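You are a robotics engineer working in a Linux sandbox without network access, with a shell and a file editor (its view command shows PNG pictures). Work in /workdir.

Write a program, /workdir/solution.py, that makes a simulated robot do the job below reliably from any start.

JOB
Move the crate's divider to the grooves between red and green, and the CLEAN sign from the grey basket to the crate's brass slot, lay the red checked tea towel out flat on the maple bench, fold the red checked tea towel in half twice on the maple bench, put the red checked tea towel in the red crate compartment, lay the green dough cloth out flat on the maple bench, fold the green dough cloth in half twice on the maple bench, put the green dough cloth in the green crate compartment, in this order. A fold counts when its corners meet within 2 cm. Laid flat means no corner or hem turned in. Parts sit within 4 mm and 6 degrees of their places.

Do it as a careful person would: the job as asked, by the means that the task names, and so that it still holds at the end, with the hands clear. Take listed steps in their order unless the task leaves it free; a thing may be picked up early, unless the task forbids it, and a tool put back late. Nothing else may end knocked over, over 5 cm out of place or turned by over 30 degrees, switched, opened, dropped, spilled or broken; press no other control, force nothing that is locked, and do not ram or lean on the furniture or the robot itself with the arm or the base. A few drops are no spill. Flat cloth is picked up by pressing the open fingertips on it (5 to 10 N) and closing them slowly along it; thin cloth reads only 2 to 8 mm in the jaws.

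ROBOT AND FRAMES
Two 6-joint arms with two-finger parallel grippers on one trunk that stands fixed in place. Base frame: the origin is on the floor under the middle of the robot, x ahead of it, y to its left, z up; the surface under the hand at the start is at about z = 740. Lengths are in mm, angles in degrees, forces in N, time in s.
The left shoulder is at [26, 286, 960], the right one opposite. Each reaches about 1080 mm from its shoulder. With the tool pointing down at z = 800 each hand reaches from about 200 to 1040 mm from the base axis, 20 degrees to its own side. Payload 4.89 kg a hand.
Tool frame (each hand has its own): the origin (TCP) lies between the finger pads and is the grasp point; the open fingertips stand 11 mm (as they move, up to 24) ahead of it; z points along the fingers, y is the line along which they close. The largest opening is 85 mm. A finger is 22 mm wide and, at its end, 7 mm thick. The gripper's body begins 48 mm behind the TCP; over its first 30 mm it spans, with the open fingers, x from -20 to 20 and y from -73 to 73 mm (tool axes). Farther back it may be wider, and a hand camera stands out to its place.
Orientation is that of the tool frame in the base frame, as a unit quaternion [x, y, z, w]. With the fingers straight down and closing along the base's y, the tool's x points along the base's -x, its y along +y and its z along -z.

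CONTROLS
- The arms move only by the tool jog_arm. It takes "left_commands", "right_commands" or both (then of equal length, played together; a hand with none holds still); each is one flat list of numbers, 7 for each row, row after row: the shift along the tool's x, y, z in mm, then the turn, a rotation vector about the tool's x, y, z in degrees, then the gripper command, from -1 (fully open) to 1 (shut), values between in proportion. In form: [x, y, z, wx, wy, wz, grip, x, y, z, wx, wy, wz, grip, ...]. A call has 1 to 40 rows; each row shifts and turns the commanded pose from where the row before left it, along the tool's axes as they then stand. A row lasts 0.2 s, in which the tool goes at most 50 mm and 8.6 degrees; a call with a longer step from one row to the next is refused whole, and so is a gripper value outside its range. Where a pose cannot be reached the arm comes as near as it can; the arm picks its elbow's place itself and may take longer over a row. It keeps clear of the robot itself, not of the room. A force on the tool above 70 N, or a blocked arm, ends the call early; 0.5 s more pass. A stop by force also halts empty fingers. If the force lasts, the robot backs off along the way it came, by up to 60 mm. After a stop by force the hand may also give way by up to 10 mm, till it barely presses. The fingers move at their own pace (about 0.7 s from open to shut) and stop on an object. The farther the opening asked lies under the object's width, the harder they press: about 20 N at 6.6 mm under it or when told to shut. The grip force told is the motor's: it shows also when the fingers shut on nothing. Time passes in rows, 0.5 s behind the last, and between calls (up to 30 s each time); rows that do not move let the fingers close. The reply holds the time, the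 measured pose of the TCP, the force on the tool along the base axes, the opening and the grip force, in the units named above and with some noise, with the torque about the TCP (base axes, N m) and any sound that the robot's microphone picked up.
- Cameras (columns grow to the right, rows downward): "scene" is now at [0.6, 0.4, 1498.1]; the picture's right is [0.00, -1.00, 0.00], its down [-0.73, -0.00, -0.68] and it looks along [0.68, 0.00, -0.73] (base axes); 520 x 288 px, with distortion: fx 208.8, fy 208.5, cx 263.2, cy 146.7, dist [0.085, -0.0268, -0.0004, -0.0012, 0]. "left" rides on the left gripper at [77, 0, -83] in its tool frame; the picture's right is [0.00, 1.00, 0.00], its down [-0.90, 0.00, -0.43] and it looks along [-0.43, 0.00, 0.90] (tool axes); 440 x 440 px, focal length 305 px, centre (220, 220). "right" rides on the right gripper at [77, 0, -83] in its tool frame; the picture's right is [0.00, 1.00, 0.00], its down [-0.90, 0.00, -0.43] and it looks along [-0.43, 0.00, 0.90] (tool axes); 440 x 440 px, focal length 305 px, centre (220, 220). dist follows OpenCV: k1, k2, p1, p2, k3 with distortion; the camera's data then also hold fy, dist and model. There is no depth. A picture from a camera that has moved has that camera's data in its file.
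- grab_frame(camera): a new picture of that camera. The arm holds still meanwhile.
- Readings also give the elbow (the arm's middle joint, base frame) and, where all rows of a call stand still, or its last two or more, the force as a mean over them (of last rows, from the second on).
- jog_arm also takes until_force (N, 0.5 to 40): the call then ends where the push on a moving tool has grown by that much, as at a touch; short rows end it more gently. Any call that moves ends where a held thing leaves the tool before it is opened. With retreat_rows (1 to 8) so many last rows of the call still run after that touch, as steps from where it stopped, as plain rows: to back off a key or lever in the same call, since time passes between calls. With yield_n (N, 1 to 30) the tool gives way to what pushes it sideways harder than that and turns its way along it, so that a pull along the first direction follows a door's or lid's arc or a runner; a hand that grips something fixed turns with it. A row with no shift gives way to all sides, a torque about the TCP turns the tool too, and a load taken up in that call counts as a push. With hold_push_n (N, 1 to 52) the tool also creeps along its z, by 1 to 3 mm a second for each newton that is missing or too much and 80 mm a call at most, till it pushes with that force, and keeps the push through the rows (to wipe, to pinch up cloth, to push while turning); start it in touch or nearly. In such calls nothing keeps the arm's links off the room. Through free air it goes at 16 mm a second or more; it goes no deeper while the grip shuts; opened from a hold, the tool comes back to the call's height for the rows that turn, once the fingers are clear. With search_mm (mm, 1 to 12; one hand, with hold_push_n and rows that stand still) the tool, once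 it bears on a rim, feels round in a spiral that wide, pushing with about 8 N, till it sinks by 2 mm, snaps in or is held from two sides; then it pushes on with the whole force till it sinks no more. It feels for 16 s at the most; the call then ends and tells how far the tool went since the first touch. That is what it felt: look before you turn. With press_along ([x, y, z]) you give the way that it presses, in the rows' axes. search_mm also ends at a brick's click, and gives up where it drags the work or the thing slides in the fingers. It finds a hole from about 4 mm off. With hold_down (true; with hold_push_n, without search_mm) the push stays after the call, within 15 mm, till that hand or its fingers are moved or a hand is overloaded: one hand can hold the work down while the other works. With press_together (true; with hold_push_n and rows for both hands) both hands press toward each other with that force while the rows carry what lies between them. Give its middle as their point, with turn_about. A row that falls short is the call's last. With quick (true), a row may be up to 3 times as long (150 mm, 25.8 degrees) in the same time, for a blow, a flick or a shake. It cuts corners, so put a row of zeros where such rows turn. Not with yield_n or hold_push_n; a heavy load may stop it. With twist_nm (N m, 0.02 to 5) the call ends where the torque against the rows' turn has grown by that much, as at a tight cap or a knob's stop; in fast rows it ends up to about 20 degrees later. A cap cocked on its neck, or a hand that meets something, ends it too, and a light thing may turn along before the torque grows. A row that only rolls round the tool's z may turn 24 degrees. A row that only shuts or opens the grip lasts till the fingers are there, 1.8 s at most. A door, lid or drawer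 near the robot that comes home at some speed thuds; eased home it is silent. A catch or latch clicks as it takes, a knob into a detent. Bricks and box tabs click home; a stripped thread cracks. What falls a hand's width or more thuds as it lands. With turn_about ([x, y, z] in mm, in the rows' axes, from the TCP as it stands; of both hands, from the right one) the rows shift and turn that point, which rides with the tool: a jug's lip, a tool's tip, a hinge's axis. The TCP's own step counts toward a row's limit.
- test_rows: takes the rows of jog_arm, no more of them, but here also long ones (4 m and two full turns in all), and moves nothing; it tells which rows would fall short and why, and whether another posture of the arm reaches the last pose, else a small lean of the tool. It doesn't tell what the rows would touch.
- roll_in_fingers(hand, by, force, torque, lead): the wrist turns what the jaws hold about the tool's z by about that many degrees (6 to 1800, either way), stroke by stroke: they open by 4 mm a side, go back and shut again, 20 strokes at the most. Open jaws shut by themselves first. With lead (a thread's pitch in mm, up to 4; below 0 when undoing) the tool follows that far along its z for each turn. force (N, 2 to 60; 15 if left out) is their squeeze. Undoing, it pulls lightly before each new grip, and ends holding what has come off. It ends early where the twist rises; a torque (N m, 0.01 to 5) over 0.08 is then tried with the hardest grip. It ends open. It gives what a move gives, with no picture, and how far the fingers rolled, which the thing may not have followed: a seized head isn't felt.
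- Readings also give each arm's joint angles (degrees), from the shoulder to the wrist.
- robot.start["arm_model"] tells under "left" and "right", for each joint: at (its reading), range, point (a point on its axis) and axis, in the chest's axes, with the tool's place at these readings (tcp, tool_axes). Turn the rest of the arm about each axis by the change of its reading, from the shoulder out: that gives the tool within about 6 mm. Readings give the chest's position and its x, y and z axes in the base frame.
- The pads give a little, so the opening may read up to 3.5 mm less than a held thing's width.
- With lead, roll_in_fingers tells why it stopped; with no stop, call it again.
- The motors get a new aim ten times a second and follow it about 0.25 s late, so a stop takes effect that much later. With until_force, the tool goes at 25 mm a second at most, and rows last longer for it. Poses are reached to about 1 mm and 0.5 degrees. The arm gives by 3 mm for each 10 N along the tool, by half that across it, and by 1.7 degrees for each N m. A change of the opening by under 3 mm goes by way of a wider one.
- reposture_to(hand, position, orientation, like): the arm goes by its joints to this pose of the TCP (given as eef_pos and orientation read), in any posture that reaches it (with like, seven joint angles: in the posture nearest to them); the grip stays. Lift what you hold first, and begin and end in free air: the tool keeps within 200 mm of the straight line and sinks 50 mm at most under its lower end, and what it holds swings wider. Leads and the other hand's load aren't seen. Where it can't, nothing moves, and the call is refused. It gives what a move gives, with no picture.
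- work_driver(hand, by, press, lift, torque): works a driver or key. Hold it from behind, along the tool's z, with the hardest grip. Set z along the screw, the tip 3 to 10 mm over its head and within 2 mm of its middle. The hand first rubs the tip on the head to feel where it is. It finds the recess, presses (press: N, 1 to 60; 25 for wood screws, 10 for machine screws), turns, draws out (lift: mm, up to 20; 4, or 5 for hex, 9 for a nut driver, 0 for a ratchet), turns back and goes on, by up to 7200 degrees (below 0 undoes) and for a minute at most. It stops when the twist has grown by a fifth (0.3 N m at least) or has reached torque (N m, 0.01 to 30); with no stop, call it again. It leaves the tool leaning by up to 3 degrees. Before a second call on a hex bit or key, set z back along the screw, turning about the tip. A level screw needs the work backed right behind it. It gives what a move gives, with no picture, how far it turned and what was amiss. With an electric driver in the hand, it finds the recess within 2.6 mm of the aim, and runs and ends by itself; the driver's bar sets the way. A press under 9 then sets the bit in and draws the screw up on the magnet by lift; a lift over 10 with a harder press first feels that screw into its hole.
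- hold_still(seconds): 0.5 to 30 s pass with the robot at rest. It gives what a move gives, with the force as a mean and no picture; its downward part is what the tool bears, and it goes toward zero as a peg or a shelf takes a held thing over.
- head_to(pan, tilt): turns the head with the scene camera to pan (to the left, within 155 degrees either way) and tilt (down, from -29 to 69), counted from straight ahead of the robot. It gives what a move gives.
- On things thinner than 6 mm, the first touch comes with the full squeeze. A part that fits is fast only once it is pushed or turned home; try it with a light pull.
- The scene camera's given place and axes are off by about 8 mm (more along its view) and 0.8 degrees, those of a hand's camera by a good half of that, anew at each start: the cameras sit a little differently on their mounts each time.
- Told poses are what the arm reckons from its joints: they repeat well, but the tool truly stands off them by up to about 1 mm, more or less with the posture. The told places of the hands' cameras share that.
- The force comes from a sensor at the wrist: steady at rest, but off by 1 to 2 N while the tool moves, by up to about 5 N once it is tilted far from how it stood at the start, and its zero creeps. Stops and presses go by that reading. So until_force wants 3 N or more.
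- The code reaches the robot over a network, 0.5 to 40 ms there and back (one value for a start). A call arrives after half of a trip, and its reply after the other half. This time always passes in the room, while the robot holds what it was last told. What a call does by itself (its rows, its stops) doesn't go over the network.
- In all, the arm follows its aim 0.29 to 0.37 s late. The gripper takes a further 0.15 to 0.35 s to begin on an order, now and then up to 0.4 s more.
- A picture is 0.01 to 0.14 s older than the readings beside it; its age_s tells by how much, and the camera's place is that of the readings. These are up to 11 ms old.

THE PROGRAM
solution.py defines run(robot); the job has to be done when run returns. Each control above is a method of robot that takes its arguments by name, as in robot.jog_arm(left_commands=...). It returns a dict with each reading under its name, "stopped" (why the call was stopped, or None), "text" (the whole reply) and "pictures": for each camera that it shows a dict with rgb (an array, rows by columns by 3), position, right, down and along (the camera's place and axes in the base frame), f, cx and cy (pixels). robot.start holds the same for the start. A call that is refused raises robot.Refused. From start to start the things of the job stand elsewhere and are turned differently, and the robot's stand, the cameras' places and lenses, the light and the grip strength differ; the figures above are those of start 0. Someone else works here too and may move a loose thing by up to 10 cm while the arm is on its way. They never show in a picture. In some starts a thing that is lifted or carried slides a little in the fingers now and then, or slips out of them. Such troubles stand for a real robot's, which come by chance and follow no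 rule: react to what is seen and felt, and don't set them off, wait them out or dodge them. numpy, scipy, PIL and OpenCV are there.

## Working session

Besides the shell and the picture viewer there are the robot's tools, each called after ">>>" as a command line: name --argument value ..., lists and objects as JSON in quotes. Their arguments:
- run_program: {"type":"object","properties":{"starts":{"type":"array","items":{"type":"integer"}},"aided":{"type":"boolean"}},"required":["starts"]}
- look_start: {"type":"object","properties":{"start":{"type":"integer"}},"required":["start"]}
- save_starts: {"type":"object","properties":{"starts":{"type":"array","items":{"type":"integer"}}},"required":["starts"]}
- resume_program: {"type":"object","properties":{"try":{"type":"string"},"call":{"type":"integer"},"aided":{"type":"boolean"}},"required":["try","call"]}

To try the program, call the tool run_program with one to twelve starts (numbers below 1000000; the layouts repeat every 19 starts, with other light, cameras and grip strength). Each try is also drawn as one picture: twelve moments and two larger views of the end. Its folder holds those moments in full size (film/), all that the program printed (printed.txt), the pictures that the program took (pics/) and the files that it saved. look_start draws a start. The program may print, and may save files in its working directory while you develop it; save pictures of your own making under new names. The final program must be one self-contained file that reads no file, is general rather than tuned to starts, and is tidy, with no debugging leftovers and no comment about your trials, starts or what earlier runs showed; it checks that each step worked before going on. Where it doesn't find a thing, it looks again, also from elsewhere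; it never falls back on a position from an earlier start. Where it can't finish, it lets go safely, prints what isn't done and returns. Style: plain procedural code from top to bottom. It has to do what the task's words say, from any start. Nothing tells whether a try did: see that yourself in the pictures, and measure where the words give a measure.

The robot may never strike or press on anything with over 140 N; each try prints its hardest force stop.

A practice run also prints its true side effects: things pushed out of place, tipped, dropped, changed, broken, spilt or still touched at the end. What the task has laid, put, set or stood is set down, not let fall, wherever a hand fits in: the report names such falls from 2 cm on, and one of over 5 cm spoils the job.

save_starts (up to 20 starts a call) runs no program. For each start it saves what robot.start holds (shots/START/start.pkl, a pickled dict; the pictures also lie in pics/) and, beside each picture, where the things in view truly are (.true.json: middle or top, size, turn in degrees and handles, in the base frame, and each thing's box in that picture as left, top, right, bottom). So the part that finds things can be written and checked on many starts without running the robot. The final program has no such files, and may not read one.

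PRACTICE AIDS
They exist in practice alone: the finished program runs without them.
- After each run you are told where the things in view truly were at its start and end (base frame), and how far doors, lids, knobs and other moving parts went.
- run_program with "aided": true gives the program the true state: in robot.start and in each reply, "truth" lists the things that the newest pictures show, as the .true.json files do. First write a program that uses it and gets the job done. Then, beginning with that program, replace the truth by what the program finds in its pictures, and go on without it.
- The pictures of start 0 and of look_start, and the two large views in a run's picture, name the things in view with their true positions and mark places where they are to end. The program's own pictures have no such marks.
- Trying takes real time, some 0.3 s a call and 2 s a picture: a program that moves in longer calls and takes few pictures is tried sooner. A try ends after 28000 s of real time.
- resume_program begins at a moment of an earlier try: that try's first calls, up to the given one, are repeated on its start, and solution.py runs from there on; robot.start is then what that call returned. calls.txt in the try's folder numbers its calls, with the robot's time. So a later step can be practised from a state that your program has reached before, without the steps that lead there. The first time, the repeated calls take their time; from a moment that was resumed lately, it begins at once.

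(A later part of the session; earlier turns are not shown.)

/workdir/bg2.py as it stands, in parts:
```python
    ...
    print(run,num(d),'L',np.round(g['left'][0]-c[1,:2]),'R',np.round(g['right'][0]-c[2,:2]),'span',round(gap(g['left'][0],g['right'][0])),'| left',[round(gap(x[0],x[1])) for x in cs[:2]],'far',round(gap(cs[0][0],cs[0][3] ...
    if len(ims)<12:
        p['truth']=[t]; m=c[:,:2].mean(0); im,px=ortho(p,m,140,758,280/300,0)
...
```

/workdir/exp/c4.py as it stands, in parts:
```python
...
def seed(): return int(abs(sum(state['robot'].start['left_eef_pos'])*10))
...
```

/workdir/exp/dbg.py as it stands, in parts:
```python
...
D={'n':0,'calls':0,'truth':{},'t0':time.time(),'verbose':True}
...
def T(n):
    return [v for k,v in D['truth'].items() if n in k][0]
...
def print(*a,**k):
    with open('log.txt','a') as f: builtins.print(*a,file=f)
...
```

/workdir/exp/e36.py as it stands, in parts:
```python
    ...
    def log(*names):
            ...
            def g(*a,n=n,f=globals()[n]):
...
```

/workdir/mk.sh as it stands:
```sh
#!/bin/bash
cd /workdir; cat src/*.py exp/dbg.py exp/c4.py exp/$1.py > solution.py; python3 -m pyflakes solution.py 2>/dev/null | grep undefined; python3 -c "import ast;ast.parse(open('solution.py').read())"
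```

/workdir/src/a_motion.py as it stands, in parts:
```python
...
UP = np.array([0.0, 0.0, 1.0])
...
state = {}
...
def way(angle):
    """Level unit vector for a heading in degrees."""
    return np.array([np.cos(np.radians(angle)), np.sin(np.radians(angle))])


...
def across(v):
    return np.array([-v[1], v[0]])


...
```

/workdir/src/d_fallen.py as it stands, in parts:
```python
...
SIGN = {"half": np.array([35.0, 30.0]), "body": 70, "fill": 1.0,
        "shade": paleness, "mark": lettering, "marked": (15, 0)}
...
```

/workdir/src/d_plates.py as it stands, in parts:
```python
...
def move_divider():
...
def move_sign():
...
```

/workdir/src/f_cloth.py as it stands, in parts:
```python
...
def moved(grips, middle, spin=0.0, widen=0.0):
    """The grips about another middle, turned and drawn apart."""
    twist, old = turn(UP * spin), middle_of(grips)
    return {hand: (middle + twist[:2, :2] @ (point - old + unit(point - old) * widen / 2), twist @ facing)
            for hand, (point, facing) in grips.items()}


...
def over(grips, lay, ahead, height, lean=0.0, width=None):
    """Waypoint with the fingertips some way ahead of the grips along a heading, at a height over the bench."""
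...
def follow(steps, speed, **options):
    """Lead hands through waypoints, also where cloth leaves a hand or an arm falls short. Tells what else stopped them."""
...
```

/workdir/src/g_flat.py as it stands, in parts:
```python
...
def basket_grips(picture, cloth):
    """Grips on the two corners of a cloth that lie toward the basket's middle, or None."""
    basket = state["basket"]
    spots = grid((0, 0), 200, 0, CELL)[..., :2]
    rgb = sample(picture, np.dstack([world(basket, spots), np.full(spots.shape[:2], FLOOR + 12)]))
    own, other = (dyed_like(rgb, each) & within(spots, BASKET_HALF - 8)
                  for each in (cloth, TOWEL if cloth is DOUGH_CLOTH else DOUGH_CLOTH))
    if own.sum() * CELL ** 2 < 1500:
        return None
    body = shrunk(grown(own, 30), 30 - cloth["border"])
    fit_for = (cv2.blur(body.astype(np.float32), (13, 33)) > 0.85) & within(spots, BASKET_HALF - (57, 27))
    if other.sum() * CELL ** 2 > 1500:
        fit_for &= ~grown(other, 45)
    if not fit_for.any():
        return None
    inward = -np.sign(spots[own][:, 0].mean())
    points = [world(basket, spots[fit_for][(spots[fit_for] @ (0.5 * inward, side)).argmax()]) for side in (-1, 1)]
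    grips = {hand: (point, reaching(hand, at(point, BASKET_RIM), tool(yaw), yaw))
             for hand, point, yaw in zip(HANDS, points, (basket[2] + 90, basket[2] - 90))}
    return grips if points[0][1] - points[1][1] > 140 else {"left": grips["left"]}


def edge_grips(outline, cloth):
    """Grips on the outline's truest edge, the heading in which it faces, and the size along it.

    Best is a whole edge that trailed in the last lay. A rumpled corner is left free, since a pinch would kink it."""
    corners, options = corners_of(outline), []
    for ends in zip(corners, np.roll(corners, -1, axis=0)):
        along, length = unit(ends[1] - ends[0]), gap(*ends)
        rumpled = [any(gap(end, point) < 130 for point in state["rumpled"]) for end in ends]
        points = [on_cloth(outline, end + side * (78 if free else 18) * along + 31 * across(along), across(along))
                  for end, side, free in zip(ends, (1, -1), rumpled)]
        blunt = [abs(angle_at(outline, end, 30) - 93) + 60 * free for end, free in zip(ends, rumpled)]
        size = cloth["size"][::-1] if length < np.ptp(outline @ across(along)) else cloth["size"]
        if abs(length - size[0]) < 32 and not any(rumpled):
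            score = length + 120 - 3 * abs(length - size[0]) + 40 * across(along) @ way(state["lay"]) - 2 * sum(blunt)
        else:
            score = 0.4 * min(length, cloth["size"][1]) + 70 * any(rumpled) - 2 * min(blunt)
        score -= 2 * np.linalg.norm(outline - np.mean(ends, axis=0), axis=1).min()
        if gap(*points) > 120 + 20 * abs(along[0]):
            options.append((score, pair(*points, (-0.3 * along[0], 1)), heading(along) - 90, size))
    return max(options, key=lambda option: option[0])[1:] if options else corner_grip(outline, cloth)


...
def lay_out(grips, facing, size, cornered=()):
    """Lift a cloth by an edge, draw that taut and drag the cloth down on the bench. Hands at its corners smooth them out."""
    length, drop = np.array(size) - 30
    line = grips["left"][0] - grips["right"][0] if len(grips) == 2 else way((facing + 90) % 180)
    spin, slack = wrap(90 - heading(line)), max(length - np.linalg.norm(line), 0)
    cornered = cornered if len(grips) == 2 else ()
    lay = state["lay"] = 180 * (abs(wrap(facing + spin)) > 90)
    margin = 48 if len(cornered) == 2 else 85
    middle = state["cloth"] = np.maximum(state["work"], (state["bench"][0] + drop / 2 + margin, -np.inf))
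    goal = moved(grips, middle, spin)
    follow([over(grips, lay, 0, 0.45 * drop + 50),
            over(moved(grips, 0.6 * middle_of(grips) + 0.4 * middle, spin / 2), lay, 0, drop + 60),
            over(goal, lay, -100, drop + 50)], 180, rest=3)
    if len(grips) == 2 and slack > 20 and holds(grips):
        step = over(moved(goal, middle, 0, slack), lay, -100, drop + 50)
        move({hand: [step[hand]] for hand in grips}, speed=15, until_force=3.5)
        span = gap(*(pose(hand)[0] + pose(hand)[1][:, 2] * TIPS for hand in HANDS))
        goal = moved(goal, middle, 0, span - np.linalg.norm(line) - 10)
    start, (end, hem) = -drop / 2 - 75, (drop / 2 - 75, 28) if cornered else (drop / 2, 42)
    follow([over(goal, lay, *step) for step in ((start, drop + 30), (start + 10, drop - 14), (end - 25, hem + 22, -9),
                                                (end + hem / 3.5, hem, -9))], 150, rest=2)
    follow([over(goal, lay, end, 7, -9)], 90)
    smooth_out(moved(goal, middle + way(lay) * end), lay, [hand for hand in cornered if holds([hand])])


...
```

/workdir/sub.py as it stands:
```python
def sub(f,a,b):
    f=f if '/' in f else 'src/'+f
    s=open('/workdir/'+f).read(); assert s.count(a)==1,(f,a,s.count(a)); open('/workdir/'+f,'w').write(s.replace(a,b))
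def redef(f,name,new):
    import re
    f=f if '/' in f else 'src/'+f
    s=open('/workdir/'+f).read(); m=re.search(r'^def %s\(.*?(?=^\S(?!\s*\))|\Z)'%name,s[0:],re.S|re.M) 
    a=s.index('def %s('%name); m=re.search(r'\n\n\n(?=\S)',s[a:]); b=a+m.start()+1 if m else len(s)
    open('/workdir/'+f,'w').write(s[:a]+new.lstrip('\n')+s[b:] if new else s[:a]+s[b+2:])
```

View /workdir/v/m.png

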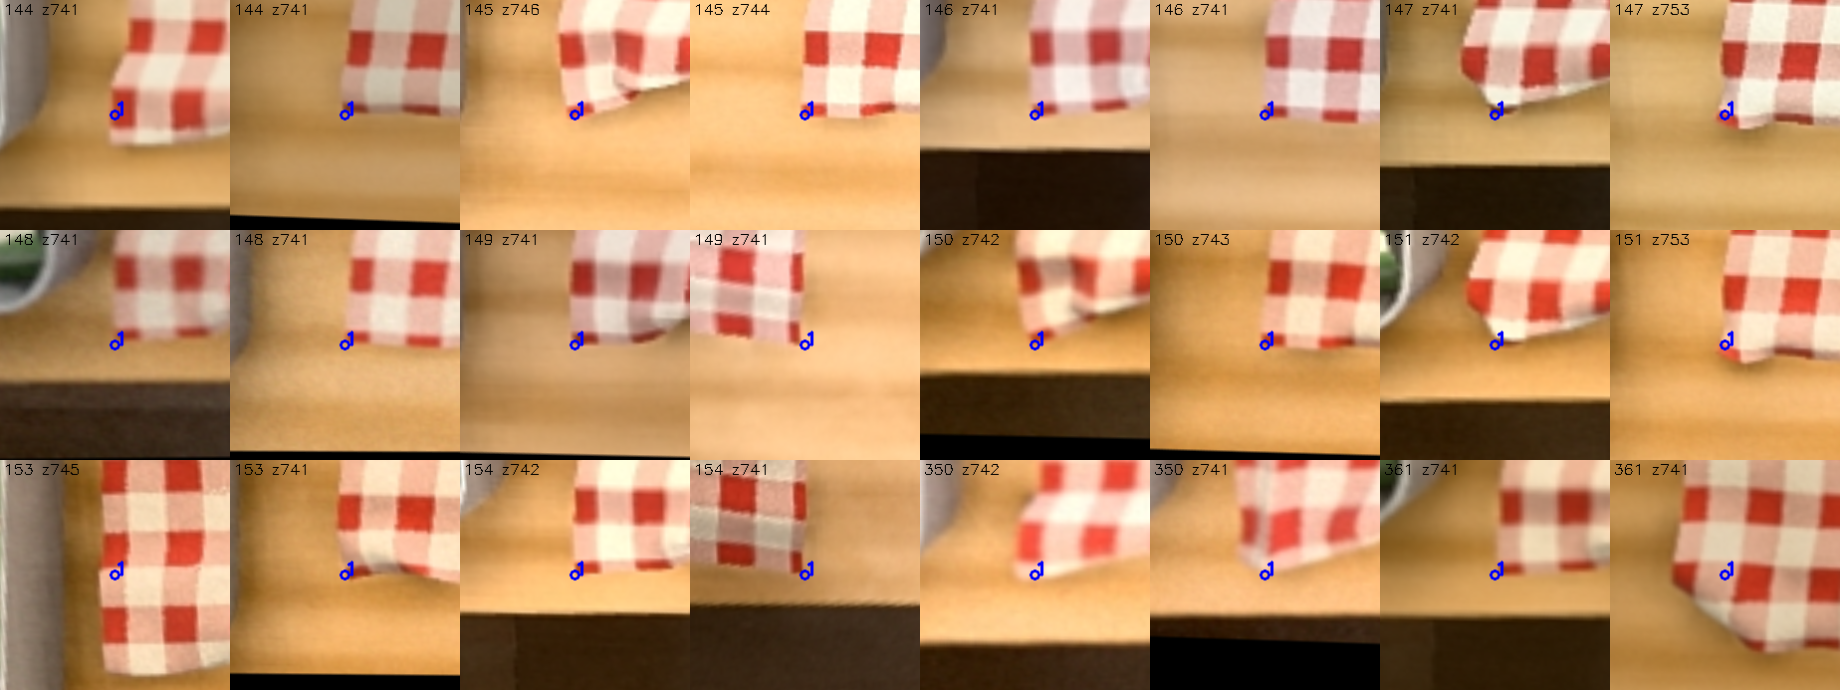

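```bash
cd /workdir && sed -i 's/len(ims)<12/len(ims)<3/; s/280\/300/280\/600/; s/,6,300)/,3,600)/' bg2.py && python3 bg2.py 66 >/dev/null && grep -n "BASKET_HALF =\|BASKET_RIM\b.*=\|^FLOOR\|^BENCH\|^TIPS\|^CRATE" src/*.py | head
```

```text
src/a_motion.py:12:BENCH = 740.0
src/a_motion.py:14:TIPS = 24.0
src/c_find.py:7:FLOOR, CRATE_RIM, BASKET_RIM = 746.0, 790.0, 795.0
src/c_find.py:9:CRATE_ENDS = {RED: 200.0, GREEN: 176.0}
src/c_find.py:10:CRATE_SIDE = 122.0
src/c_find.py:11:CRATE_WALL = 7.0
src/c_find.py:12:BASKET_HALF = np.array([192.3, 117.5])
```

View /workdir/v/m.png

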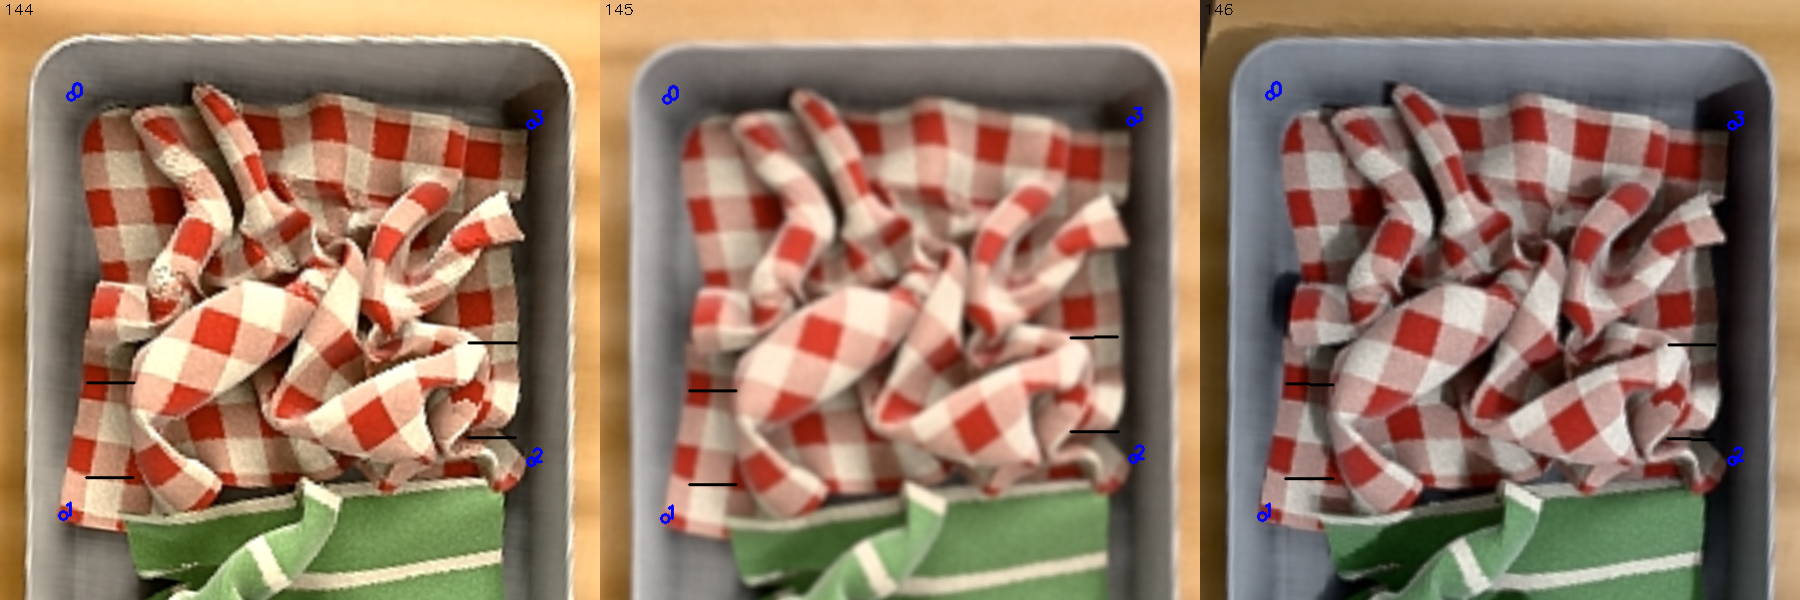

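```bash
cd /workdir
cat > /tmp/ed.py <<'E'
from sub import *
f='src/g_flat.py'
sub(f,"BASKET_HALF - (57, 27)","BASKET_HALF - (57, 24)")
sub(f,"""            score = length + 120 - 3 * abs(length - size[0]) + 40 * across(along) @ way(state["lay"]) - 2 * sum(blunt)
""","""            score = length + 120 - 3 * abs(length - size[0]) + 40 * across(along) @ way(state["lay"])
            score -= 2 * sum(blunt) + 6 * np.clip(max(blunt) - 25, 0, 15)
""")
sub(f,"""    goal = moved(grips, middle, spin)
    follow([over(grips, lay, 0, 0.45""","""    middle = middle - (0, 40 * (("left" in cornered) - ("right" in cornered)))
    goal = moved(grips, middle, spin)
    follow([over(grips, lay, 0, 0.45""")
sub(f,"""    follow([over(goal, lay, *step) for step in ((start, drop + 30), (start + 10, drop - 14), (end - 25, hem + 22, -9),
                                                (end + hem / 3.5, hem, -9))], 150, rest=2)""",
"""    follow([over(goal, lay, *step) for step in ((start, drop + 30), (start + 10, drop - 8), (start + 60, drop - 32),
                                                (end - 25, hem + 22, -9), (end + hem / 3.5, hem, -9))], 150, rest=2)""")
E
PYTHONPATH=/workdir python3 /tmp/ed.py; cat src/d_fallen.py src/d_plates.py exp/e36.py
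```

```text
# ---------------------------------------------------------------- recovering a plate that has slipped
# The place of a standing plate points the way it faces, that of a lying one to its top.

def paleness(picture, table):
    rgb = sample(picture, table)
    return np.uint8(np.clip(2.0 * rgb[..., 2] - 0.8 * rgb.max(axis=-1), 0, 255))


def lettering(picture, table):
    red = sample(picture, table)[..., 0]
    return 1 - (red + 20.0) / (cv2.morphologyEx(red, cv2.MORPH_CLOSE, np.ones((21, 21))) + 20.0)


def brownness(picture, table):
    red = hue(cv2.GaussianBlur(sample(picture, table), (0, 0), 1.5), REDNESS)
    red -= np.minimum(cv2.blur(red, (25, 25)) + 0.06, 0) / 2
    free = ~behind(picture, table, "basket") & (table[..., :2] > state["bench"] + 10).all(axis=-1)
    free |= within(local(state["crate"], table[..., :2]), (CRATE_ENDS[RED], CRATE_SIDE + CRATE_WALL))
    return np.uint8(np.interp(red, (-0.02, 0.06, 0.11, 0.2), (0, 240, 240, 0)) * free)


SIGN = {"half": np.array([35.0, 30.0]), "body": 70, "fill": 1.0,
        "shade": paleness, "mark": lettering, "marked": (15, 0)}
DIVIDER = {"half": np.array([33.0, 118.0]), "body": 45, "fill": 0.78,
           "shade": brownness, "mark": brownness, "marked": (-23, 75)}
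FINE = 0.75


def patches(image, table, least, most):
    """Middle, heading across, sides and area of each bright patch of an image, at any level, with an area in a range."""
    for level in range(20, 240, 4):
        for cells in cv2.findContours(np.uint8(image > level), cv2.RETR_LIST, cv2.CHAIN_APPROX_SIMPLE)[0]:
            if least < cv2.contourArea(cells) * FINE ** 2 < most and 30 < cells.min() and cells.max() < len(image) - 30:
                outline = table[cells[:, 0, 1], cells[:, 0, 0], :2].astype(np.float32)
                middle, sides, angle = cv2.minAreaRect(outline)
                if np.median(image[cv2.fillPoly(np.zeros_like(image), [cells], 1) > 0]) > level + 8:
                    yield at(middle, angle + 90 * (sides[0] > sides[1])), np.sort(sides), area(outline)


def lying_in(picture, plate, middle):
    """Place at which a plate lies flat, or None. The lettering, or the divider's wide foot, tells the way round."""
    def marking(place):
        band = world(place, np.add(plate["marked"], list(itertools.product(range(-4, 5), range(-19, 20)))))
        return mark[tuple(np.int32((band - table[0, 0, :2]) / FINE).T)].mean()

    table, size = grid(middle, 270, FLOOR, FINE), np.sort(2 * plate["half"])
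    shade, mark = plate["shade"](picture, table), plate["mark"](picture, table)
    face = cv2.morphologyEx(cv2.medianBlur(shade, 5), cv2.MORPH_OPEN, np.ones((5, 5)))
    options = [(0.3, None)]
    for place, sides, extent in patches(face, table, *size.prod() * plate["fill"] * np.array([0.66, 1.3])):
        blank, marked = sorted((place + (0, 0, spin + 90 * (plate is SIGN)) for spin in (0, 180)), key=marking)
        if marking(marked) > 0.01 + 1.3 * marking(blank):
            options.append((abs(extent / sides.prod() - plate["fill"]) + np.abs(sides / size - 1).sum() / 3, marked))
    return min(options, key=lambda option: option[0])[1]


def standing_in(picture, plate, middle):
    """Place at which a plate stands outside the middle grooves, showing there at each of its heights, or None."""
    tables = [grid(middle, 270, BENCH + part * plate["body"], FINE) for part in (0.96, 0.6, 0.35)]
    shades = [cv2.medianBlur(plate["shade"](picture, table), 3) for table in tables]
    options, length = [(0.4, None)], 2 * plate["half"][1]
    for place, sides, extent in patches(np.min(shades, axis=0), tables[0], 2 * length, 20 * length):
        top = shades[0][tuple(np.int32((place[:2] - tables[0][0, 0, :2]) / FINE))]
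        if (top > 1.2 * np.percentile(shades[0], 80) and (place[:2] > state["bench"]).all()
                and not within(local(state["crate"], place[:2]), (STRIP, CRATE_SIDE))):
            options.append((plate["fill"] - extent / sides.prod() + 2 * abs(sides[1] / length - 1), place))
    return min(options, key=lambda option: option[0])[1]


def find_plate(plate, middles):
    """Look round about some places for a plate, and again from close by. Gives its place and whether it stands."""
    for middle in middles:
        picture = look("right", at(middle, BENCH), 430)
        for finder in (lying_in, standing_in):
            rough = finder(picture, plate, middle)
            if rough is not None:
                place = finder(look("right", at(world(rough, (30, 0)), BENCH), 250 + plate["half"][1], 20), plate, rough)
                if place is not None and gap(place[:2], rough[:2]) < 20:
                    return place, finder is standing_in
    return None, False


def ground_at(point):
    """Height of what a thing may rest on at a point."""
    if within(local(state["basket"], point[:2]), BASKET_HALF):
        return FLOOR + 25
    return FLOOR if within(local(state["crate"], point[:2]) + (12, 0), (188, CRATE_SIDE)) else BENCH


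def room_at(point):
    """Distance of a point from the nearest wall of the basket or of a compartment."""
    crate = np.abs(np.abs(local(state["crate"], point)) - (92, 0)) - (92, CRATE_SIDE)
    return min(abs(crate.max()), abs((np.abs(local(state["basket"], point)) - BASKET_HALF).max()))


def free_spot():
    """A place on the bare bench beside the crate, pointing away from the right arm."""
    spot = np.array([max(state["bench"][0] + 120, 520), state["crate"][1] + 300])
    return at(spot, bearing("right", spot))


def upright(xy, z, yaws):
    """Of some headings for the right hand's camera, that with which the arm stands best at a place."""
    return max(yaws, key=lambda yaw: spare("right", at(xy, z), tool(yaw)) - abs(wrap(yaw)) / 100)


def draw_clear(place):
    """Slide a lying plate away from the walls under the fingertips."""
    path = [place[:2]]
    for _ in range(6):
        path.append(max((path[-1] + 10 * way(angle) for angle in range(0, 360, 15)), key=room_at))
    settle_on({"right": (path[0], tool(upright(place, FLOOR, heading(path[3] - path[0]) + np.array([0, 180]))))}, 0, CRATE_RIM)
    press("right", 5)
    move({"right": [(at(point, pose("right")[0][2]), None, None) for point in path]}, speed=30, hold_push_n=5)


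def take_by_edges(point, facing, width):
    """Shut the fingers on two edges of a lying plate that are so far apart. Tells whether it is held."""
    settle_on({"right": (point, facing)}, width + 16, ground_at(point) + 5)
    press("right", 7)
    gather(["right"], width - 14, 7, 3)
    return abs(opening("right") - width) < 8


def shift_plate(plate, place, goal):
    """Carry a lying plate to a place on the bench."""
    spin, width = np.clip(wrap(goal[2] - place[2]), -150, 150), 2 * plate["half"].min()
    yaw = max(place[2] + 90 * (plate is DIVIDER) + np.array([0, 180]), key=lambda yaw: min(
        spare("right", at(place, FLOOR), tool(yaw)), spare("right", at(goal, FLOOR), tool(yaw + spin))))
    if take_by_edges(place[:2], tool(yaw), width):
        rise("right", BASKET_RIM + 45)
        travel({"right": (at(goal, BENCH + 40), tool(yaw + spin))}, height=BASKET_RIM + 45)
        lower("right", BENCH + tips_ahead(width), 4)
    set_jaws({"right": width + 16}, rest=0)


def raise_sign(place):
    """Take the lying sign near its top and turn it up onto its bottom edge. Tells whether it was held until it stood."""
    half, width = SIGN["half"] * (1, 2)
    if take_by_edges(world(place, (half - 11, 0)), tool(place[2], -50), width):
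        (position, facing), quarter = pose("right"), leaning(90, place[2])
        position = at(place, BENCH) + quarter @ (position - at(world(place, (-half, 0)), BENCH + 2.5))
        travel({"right": (position + UP * 6, quarter @ facing)}, height=BENCH + 115, rest=1)
        move({"right": [(position - UP * 6, None, None)]}, speed=5, until_force=4)
    held = abs(opening("right") - width) < 8
    set_jaws({"right": width + 16}, 4, 0)
    return held


def raise_divider(place):
    """Turn the lying divider upright in the air, where the left hand takes it to stand it on the bench."""
    width, passed = 2 * DIVIDER["half"][0], False
    middle, grip = at(world(place, (130, 0)), 980), at(way(place[2] + 90) * 72, 12)
    if take_by_edges(place[:2], tool(place[2] + 90), width):
        (position, facing), quarter = pose("right"), leaning(90, place[2])
        travel({"right": (middle + quarter @ (position - at(place, BENCH + 3)), quarter @ facing)}, height=middle[2])
        passed = abs(opening("right") - width) < 8 and take("left", middle + grip, tool(place[2] - 90), 30, 50)
        if not passed:
            travel({"right": (position + UP * 2, facing), "left": parked("left")}, height=middle[2])
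    set_jaws({"right": width + 16}, rest=0)
    if passed:
        move({"right": [(pose("right")[0] - at(way(place[2]) * 40, 0), None, None)]})
        travel({"right": parked("right")})
        travel({"left": (at(place, BENCH + width / 2 + 14) + grip, pose("left")[1])}, rest=1)
        lower("left", BENCH + width / 2 + grip[2] - 5)
        for jaws in (10, 30):
            set_jaws({"left": jaws}, rest=0)
        travel({"left": parked("left")})


def stand_plate(grip):
    """Stand a plate that is held at about some height squarely on the bench, so that it can be taken anew."""
    place = free_spot()
    travel({"right": (at(place, grip + 25), tool(place[2] - 90))}, height=grip + 90)
    lower("right", BENCH + TIPS + 5, 8)
    for width in (opening("right") + 3.5, 24):
        set_jaws({"right": width}, rest=0)


def recover(plate, middles):
    """Look for a plate and stand it on the bench if it lies flat. Gives the place where it stands, or None."""
    goal, likely = free_spot(), []
    for attempt in range(7):
        place, stands = find_plate(plate, likely + middles)
        if place is None or stands:
            return place
        likely = [place, goal]
        if room_at(place[:2]) < (50 if attempt else 65) and (plate is SIGN or abs(local(state["crate"], place[:2])[0]) > 90):
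            draw_clear(place)
        elif gap(place[:2], goal[:2]) > 40 or abs(wrap(place[2] - goal[2])) > 35:
            shift_plate(plate, place, goal)
            likely.reverse()
        elif plate is DIVIDER:
            raise_divider(place)
        elif raise_sign(place):
            return place
    return None


# ---------------------------------------------------------------- moving the divider

def hover(u, flip, z):
    """Hold the right hand over the crate and find the crate from there."""
    for _ in range(3):
        crate = state["crate"]
        travel({"right": (at(world(crate, (u, 0)), z), tool(crate[2] + flip))}, rest=3)
        place, _, share = fit([photo("right")], crate, crate_edges)
        if share > 0.25:
            state["crate"] = place
            return
        travel({"right": viewpoint("right", at(crate, 765), 520)}, rest=2)
        picture = photo("right")
        place = crate_in(picture, crate, 150)
        if place is not None:
            state["crate"] = fit([picture], place, crate_edges)[0]
    raise RuntimeError("the crate cannot be found")


def is_seated(top):
    """Let go of an upright plate and press on it lightly. Tells whether its top is where it should be."""
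    set_jaws({"right": 22}, rest=0)
    rise("right", top + TIPS + 40)
    set_jaws({"right": 0}, rest=0)
    z = lower("right", top + TIPS - 6, 5) - TIPS
    rise("right")
    return abs(z - top) < 3


def ease_divider_in(flip, grip):
    """Work the held divider into the grooves, first one lower corner and then the other. Tells whether it went down."""
    crate = state["crate"]

    def held(u, v, z, tilt, yaw):
        twist = turn(UP * yaw) @ turn(at(way(crate[2]) * -tilt, 0))
        corner = at(world(crate, (u, DIVIDER_HALF + v)), CRATE_RIM + z)
        return corner + twist @ at(way(crate[2] - 90) * DIVIDER_HALF, grip - FLOOR), twist @ tool(crate[2] + flip), None

    sway = [1, -1] * 3 + [0]
    first = [held(5 * side, -2.5, z, 4.5, 0) for side, z in zip(sway, np.linspace(-2, -10, 7))]
    shove = [held(u, v, -11, 4.5, 0) for u, v in ((2, 1), (-2, 4), (0, 6.5), (0, 5.5))]
    second = [held(0, 5.5, -11, tilt, yaw * side)
              for side, tilt, yaw in zip(sway, np.linspace(2.2, -0.8, 7), np.linspace(1.3, 3, 7))] + [held(0, 5.5, -15, 0, 0)]
    move({"right": [held(0, -2.5, 12, 4.5, 0)]}, speed=100)
    stopped = move({"right": first + shove + second}, speed=20, until_force=10)
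    return not stopped and lower("right", grip - 3, 12) < grip + 8


def regrip_divider(flip, grip):
    """Stand the held divider aslant in the crate and turn it loosely until the walls centre it. Tells whether they did."""
    yaw = state["crate"][2] + flip
    travel({"right": (at(world(state["crate"], (-87, 0)), grip + 55), tool(yaw + 35))}, height=grip + 90)
    if opening("right") < 2 or lower("right", grip - 6, 10) > grip + 12:
        return False
    set_jaws({"right": 9.5}, rest=0)
    lower("right", grip)
    move({"right": [(None, tool(yaw + slant), None) for slant in (*range(30, -6, -5), 2, 0)]})
    set_jaws({"right": 0}, rest=0)
    return True


def seat_divider(flip, grip, centred):
    """Put the held divider into the middle grooves. Tells whether it sits there."""
    for _ in range(3):
        if not (centred or regrip_divider(flip, grip)):
            break
        hover(0, flip, grip + 125)
        if opening("right") < 2 or ease_divider_in(flip, grip):
            return is_seated(DIVIDER_TOP)
        centred = False
    return False


def grooves(u):
    return at(world(state["crate"], (u, 0)), state["crate"][2])


def move_divider():
    slide("crate", state["aside"]["crate"])
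    grip = DIVIDER_TOP - 12
    for _ in range(10):
        in_end_grooves = not shows_red_end(find("crate"), state["crate"])
        state["divider"] = END_GROOVES if in_end_grooves else None
        found = grooves(END_GROOVES) if in_end_grooves else recover(DIVIDER, [grooves(-60), grooves(60), free_spot()])
        place = grooves(0) if found is None else found
        flip = upright(state["crate"], grip, state["crate"][2] + np.array([90, -90])) - state["crate"][2]
        yaw = min(place[2] + np.array([90, -90]), key=lambda yaw: abs(wrap(yaw - state["crate"][2] - flip)))
        if take("right", at(place, grip + ground_at(place) - FLOOR), tool(yaw), 22, 42):
            move({"right": [(at(pose("right")[0], grip + 55), None, None)]}, speed=60)
            state["divider"] = None
            if found is not None and seat_divider(flip, grip, in_end_grooves):
                state["divider"] = 0
                return
            if opening("right") > 2:
                stand_plate(grip)
    raise RuntimeError("the divider does not go into the grooves")


# ---------------------------------------------------------------- moving the sign

SIGN_GRIP = SIGN_TOP + 6


def sign_top_in(picture, place, top):
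    """Middle of the sign's top edge near a place, or None."""
    table = np.array([[at(world(place, (u, v)), top) for v in np.arange(-45, 45.1, 0.25)] for u in np.arange(-8, 8.1, 0.25)])
    pale = sample(picture, table).min(axis=-1).astype(np.float32)
    stencil = np.pad(np.ones((17, 241), np.float32), ((10, 10), (24, 24)))
    score = cv2.matchTemplate(pale, stencil, cv2.TM_CCOEFF_NORMED)
    row, column = np.unravel_index(score.argmax(), score.shape)
    return table[row + 18, column + 144, :2] if score.max() > 0.5 else None


def take_sign(place, ground):
    """Look at the standing sign from above and take it. Tells whether it is held."""
    facing, grip = tool(place[2] - 90), SIGN_GRIP + ground - FLOOR
    travel({"left": (at((640, 450), 1280), tool()), "right": (at(world(place, (0, -25)), grip + 85), facing)}, OPEN, rest=2)
    spot = sign_top_in(photo("right"), place, SIGN_TOP + ground - FLOOR)
    return spot is not None and take("right", at(spot, grip), facing, 24, 25)


def retake_sign():
    """Take the sign from wherever it has got to. Tells whether it is held."""
    place = recover(SIGN, [free_spot(), grooves(SLOT - 40), pocket() + (30, -70, 0), free_spot() + (250, 0, 0),
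                           grooves(-100), state["basket"]])
    if place is not None:
        place[2] = upright(place, SIGN_GRIP, place[2] + np.array([90, -90])) + 90
        if take_sign(place, ground_at(place)):
            return True
    find("crate")
    find("basket")
    travel({"left": parked("left")})
    return take_sign(pocket(), FLOOR) or take_sign(grooves(SLOT), FLOOR)


def pocket():
    return at(world(state["basket"], (POCKET, 0)), state["basket"][2])


def carry_sign():
    """Lift the sign and carry it to the slot, keeping over the bare bench. Tells whether it got there."""
    move({"right": [(pose("right")[0] + UP * 55, None, None)]}, speed=60)
    basket, crate = state["basket"], state["crate"]
    route = [(world(basket, (POCKET + 5, 190)), basket[2]), (world(crate, (SLOT + 10, 0)) + (0, 200), crate[2])]
    for point, yaw in route[int(pose("right")[0][1] < basket[1] - 100):]:
        travel({"right": (at(point, CLEAR), tool(yaw - 90))})
        if opening("right") < 1:
            return False
    hover(SLOT, -90, SIGN_GRIP + 120)
    return True


def feel_sign_in():
    """Set the held sign down into the brass slot, trying places round about where it meets the rim."""
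    crate = state["crate"]
    offsets = sorted(itertools.product((0, 1.4, -1.4, 2.8), (0, 2, -2, 4, -4)), key=lambda o: np.hypot(1.8 * o[0], o[1]))
    for offset in offsets[:13]:
        move({"right": [(at(pose("right")[0], SIGN_GRIP + 56), None, None),
                        (at(world(crate, np.add((SLOT, 0), offset)), SIGN_GRIP + 56), tool(crate[2] - 90), None)]}, 100, rest=1)
        if opening("right") < 1:
            break
        if lower("right", SIGN_GRIP - 2, 7) < SIGN_GRIP + 22:
            return True
    return False


def move_sign():
    goal = state["aside"]["basket"].copy()
    goal[0] = max(goal[0], state["bench"][0] + 270)
    while spare("right", at(world(goal, (POCKET, -40)), SIGN_GRIP + 110), tool(90)) < 10 and goal[1] > 0:
        goal[1] -= 20
    slide("basket", goal)
    for attempt in range(10):
        if (retake_sign() if attempt else take_sign(pocket(), FLOOR)) and carry_sign():
            if not feel_sign_in() and opening("right") > 1:
                stand_plate(SIGN_GRIP)
            elif is_seated(SIGN_TOP):
                return
    raise RuntimeError("the sign does not go into the slot")
@guarded
def run(robot):
    robot=dwake(robot); D['verbose']=False
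    rng=np.random.default_rng(seed()); D['it']='divider'
    def log(*names):
        for n in names:
            def g(*a,n=n,f=globals()[n]):
                r=f(*a)
                if n!='find_plate': snap(a[0] if n=='take' else 'right')
                t=T(D['it'])
                print('== %s #%d t=%d'%(n,D['calls'],state['reply']['clock']),(r[0] is not None and r[0].round().tolist(),r[1]) if n=='find_plate' else r,'o',opening('right'),v3(t['centre']),t.get('yaw'),t.get('tilt'))
                if n=='find_plate' and r[0] is None:
                    D['miss']=D.get('miss',0)+1
                    if D['miss']>1: D['miss']=0; raise RuntimeError('lost')
                if state['reply']['clock']>260: raise RuntimeError('time')
                return r
            globals()[n]=g
    survey(); plan_room(); slide("crate", state["aside"]["crate"])
    drops=[['flatred','flatgreen','stand','wall','mid','mid'][seed()%6]]
    h=hover
    def hv(u,flip,z):
        if drops and D['it']=='divider':
            kind=drops.pop(0); k=state['crate']; print('== DROP',kind)
            u0,lean={'flatred':(-90,rng.choice([-25,25])),'flatgreen':(80,rng.choice([-25,25])),'stand':(rng.choice([-120,-40,25]),0),'wall':(-135,25),'mid':(rng.uniform(-170,0),0)}[kind]
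            travel({'right':(at(world(k,(u0,0)),830+50*(kind=='mid')),leaning(lean,k[2])@tool(k[2]+flip+rng.choice([-12,12])*(kind!='mid')))})
            set_jaws({'right':50}); rise('right',900); set_jaws({'right':0})
            log('ease_divider_in','is_seated','take_by_edges','find_plate','raise_divider','draw_clear','take')
        h(u,flip,z)
    globals()['hover']=hv
    try: move_divider(); print('== DONE')
    except RuntimeError as e: print('## ',e); return
```

```bash
cd /workdir && python3 - <<'E'
s=open('exp/e36.py').read()
s=s.replace("""    drops=[['flatred','flatgreen','stand','wall','mid','mid'][seed()%6]]
""","""    kind=['off1','bench','off2','wall','mid','both'][seed()%6]; drops=[kind] if kind in('wall','mid') else []
    print('== KIND',kind)
    def once(name,g):
        f=globals()[name]; used=[]
        def w(*a):
            if used: return f(*a)
            used.append(1); return g(f,*a)
        globals()[name]=w
    if kind[:3]=='off': once('take',lambda f,hand,p,R,w,c: f(hand,p+R[:,0]*rng.choice([-1,1])*(35 if kind=='off1' else 70)+UP*(0 if kind=='off1' else 12),R,w,c))
    if kind in('bench','both'): once('seat_divider',lambda f,*a: False)
    if kind=='both': once('feel_sign_in',lambda f: False)
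    if not drops: log('ease_divider_in','regrip_divider','is_seated','take_by_edges','find_plate','raise_divider','draw_clear','take','stand_plate')
""")
s=s.replace("    try: move_divider(); print('== DONE')","    try:\n        move_divider(); print('== DONE')\n        if kind=='both': D['it']='sign'; move_sign(); print('== SIGN DONE')")
s=s.replace("t=T(D['it'])","t=T(D['it']) or {'centre':[0,0,0]}")
open('exp/e38.py','w').write(s)
E
grep -n "def seed" -A3 exp/dbg.py; grep -n "^def T" -A4 exp/dbg.py; ./mk.sh e38
```

```text
34:def T(n):
35-    return [v for k,v in D['truth'].items() if n in k][0]
36-def snap(c): return state['robot'].grab_frame(camera=c)['pictures'][c]
37-def tell(n):
38-    if D['truth']: print('  TRUTH',{k:v for k,v in T(n).items() if k not in('box','corners')})
--
46:def TP(n):
47-    t=T(n); q=np.array([*t['centre'][:2],t['yaw']-90.]); return at(world(q,({'l':6.5,'b':-6.2}.get(n[0],0),0)),q[2])
48-def df(a,b): return np.array([*local(b,a[:2]),wrap(a[2]-b[2])])
49-def spy(*names):
50-    def short(x):
```

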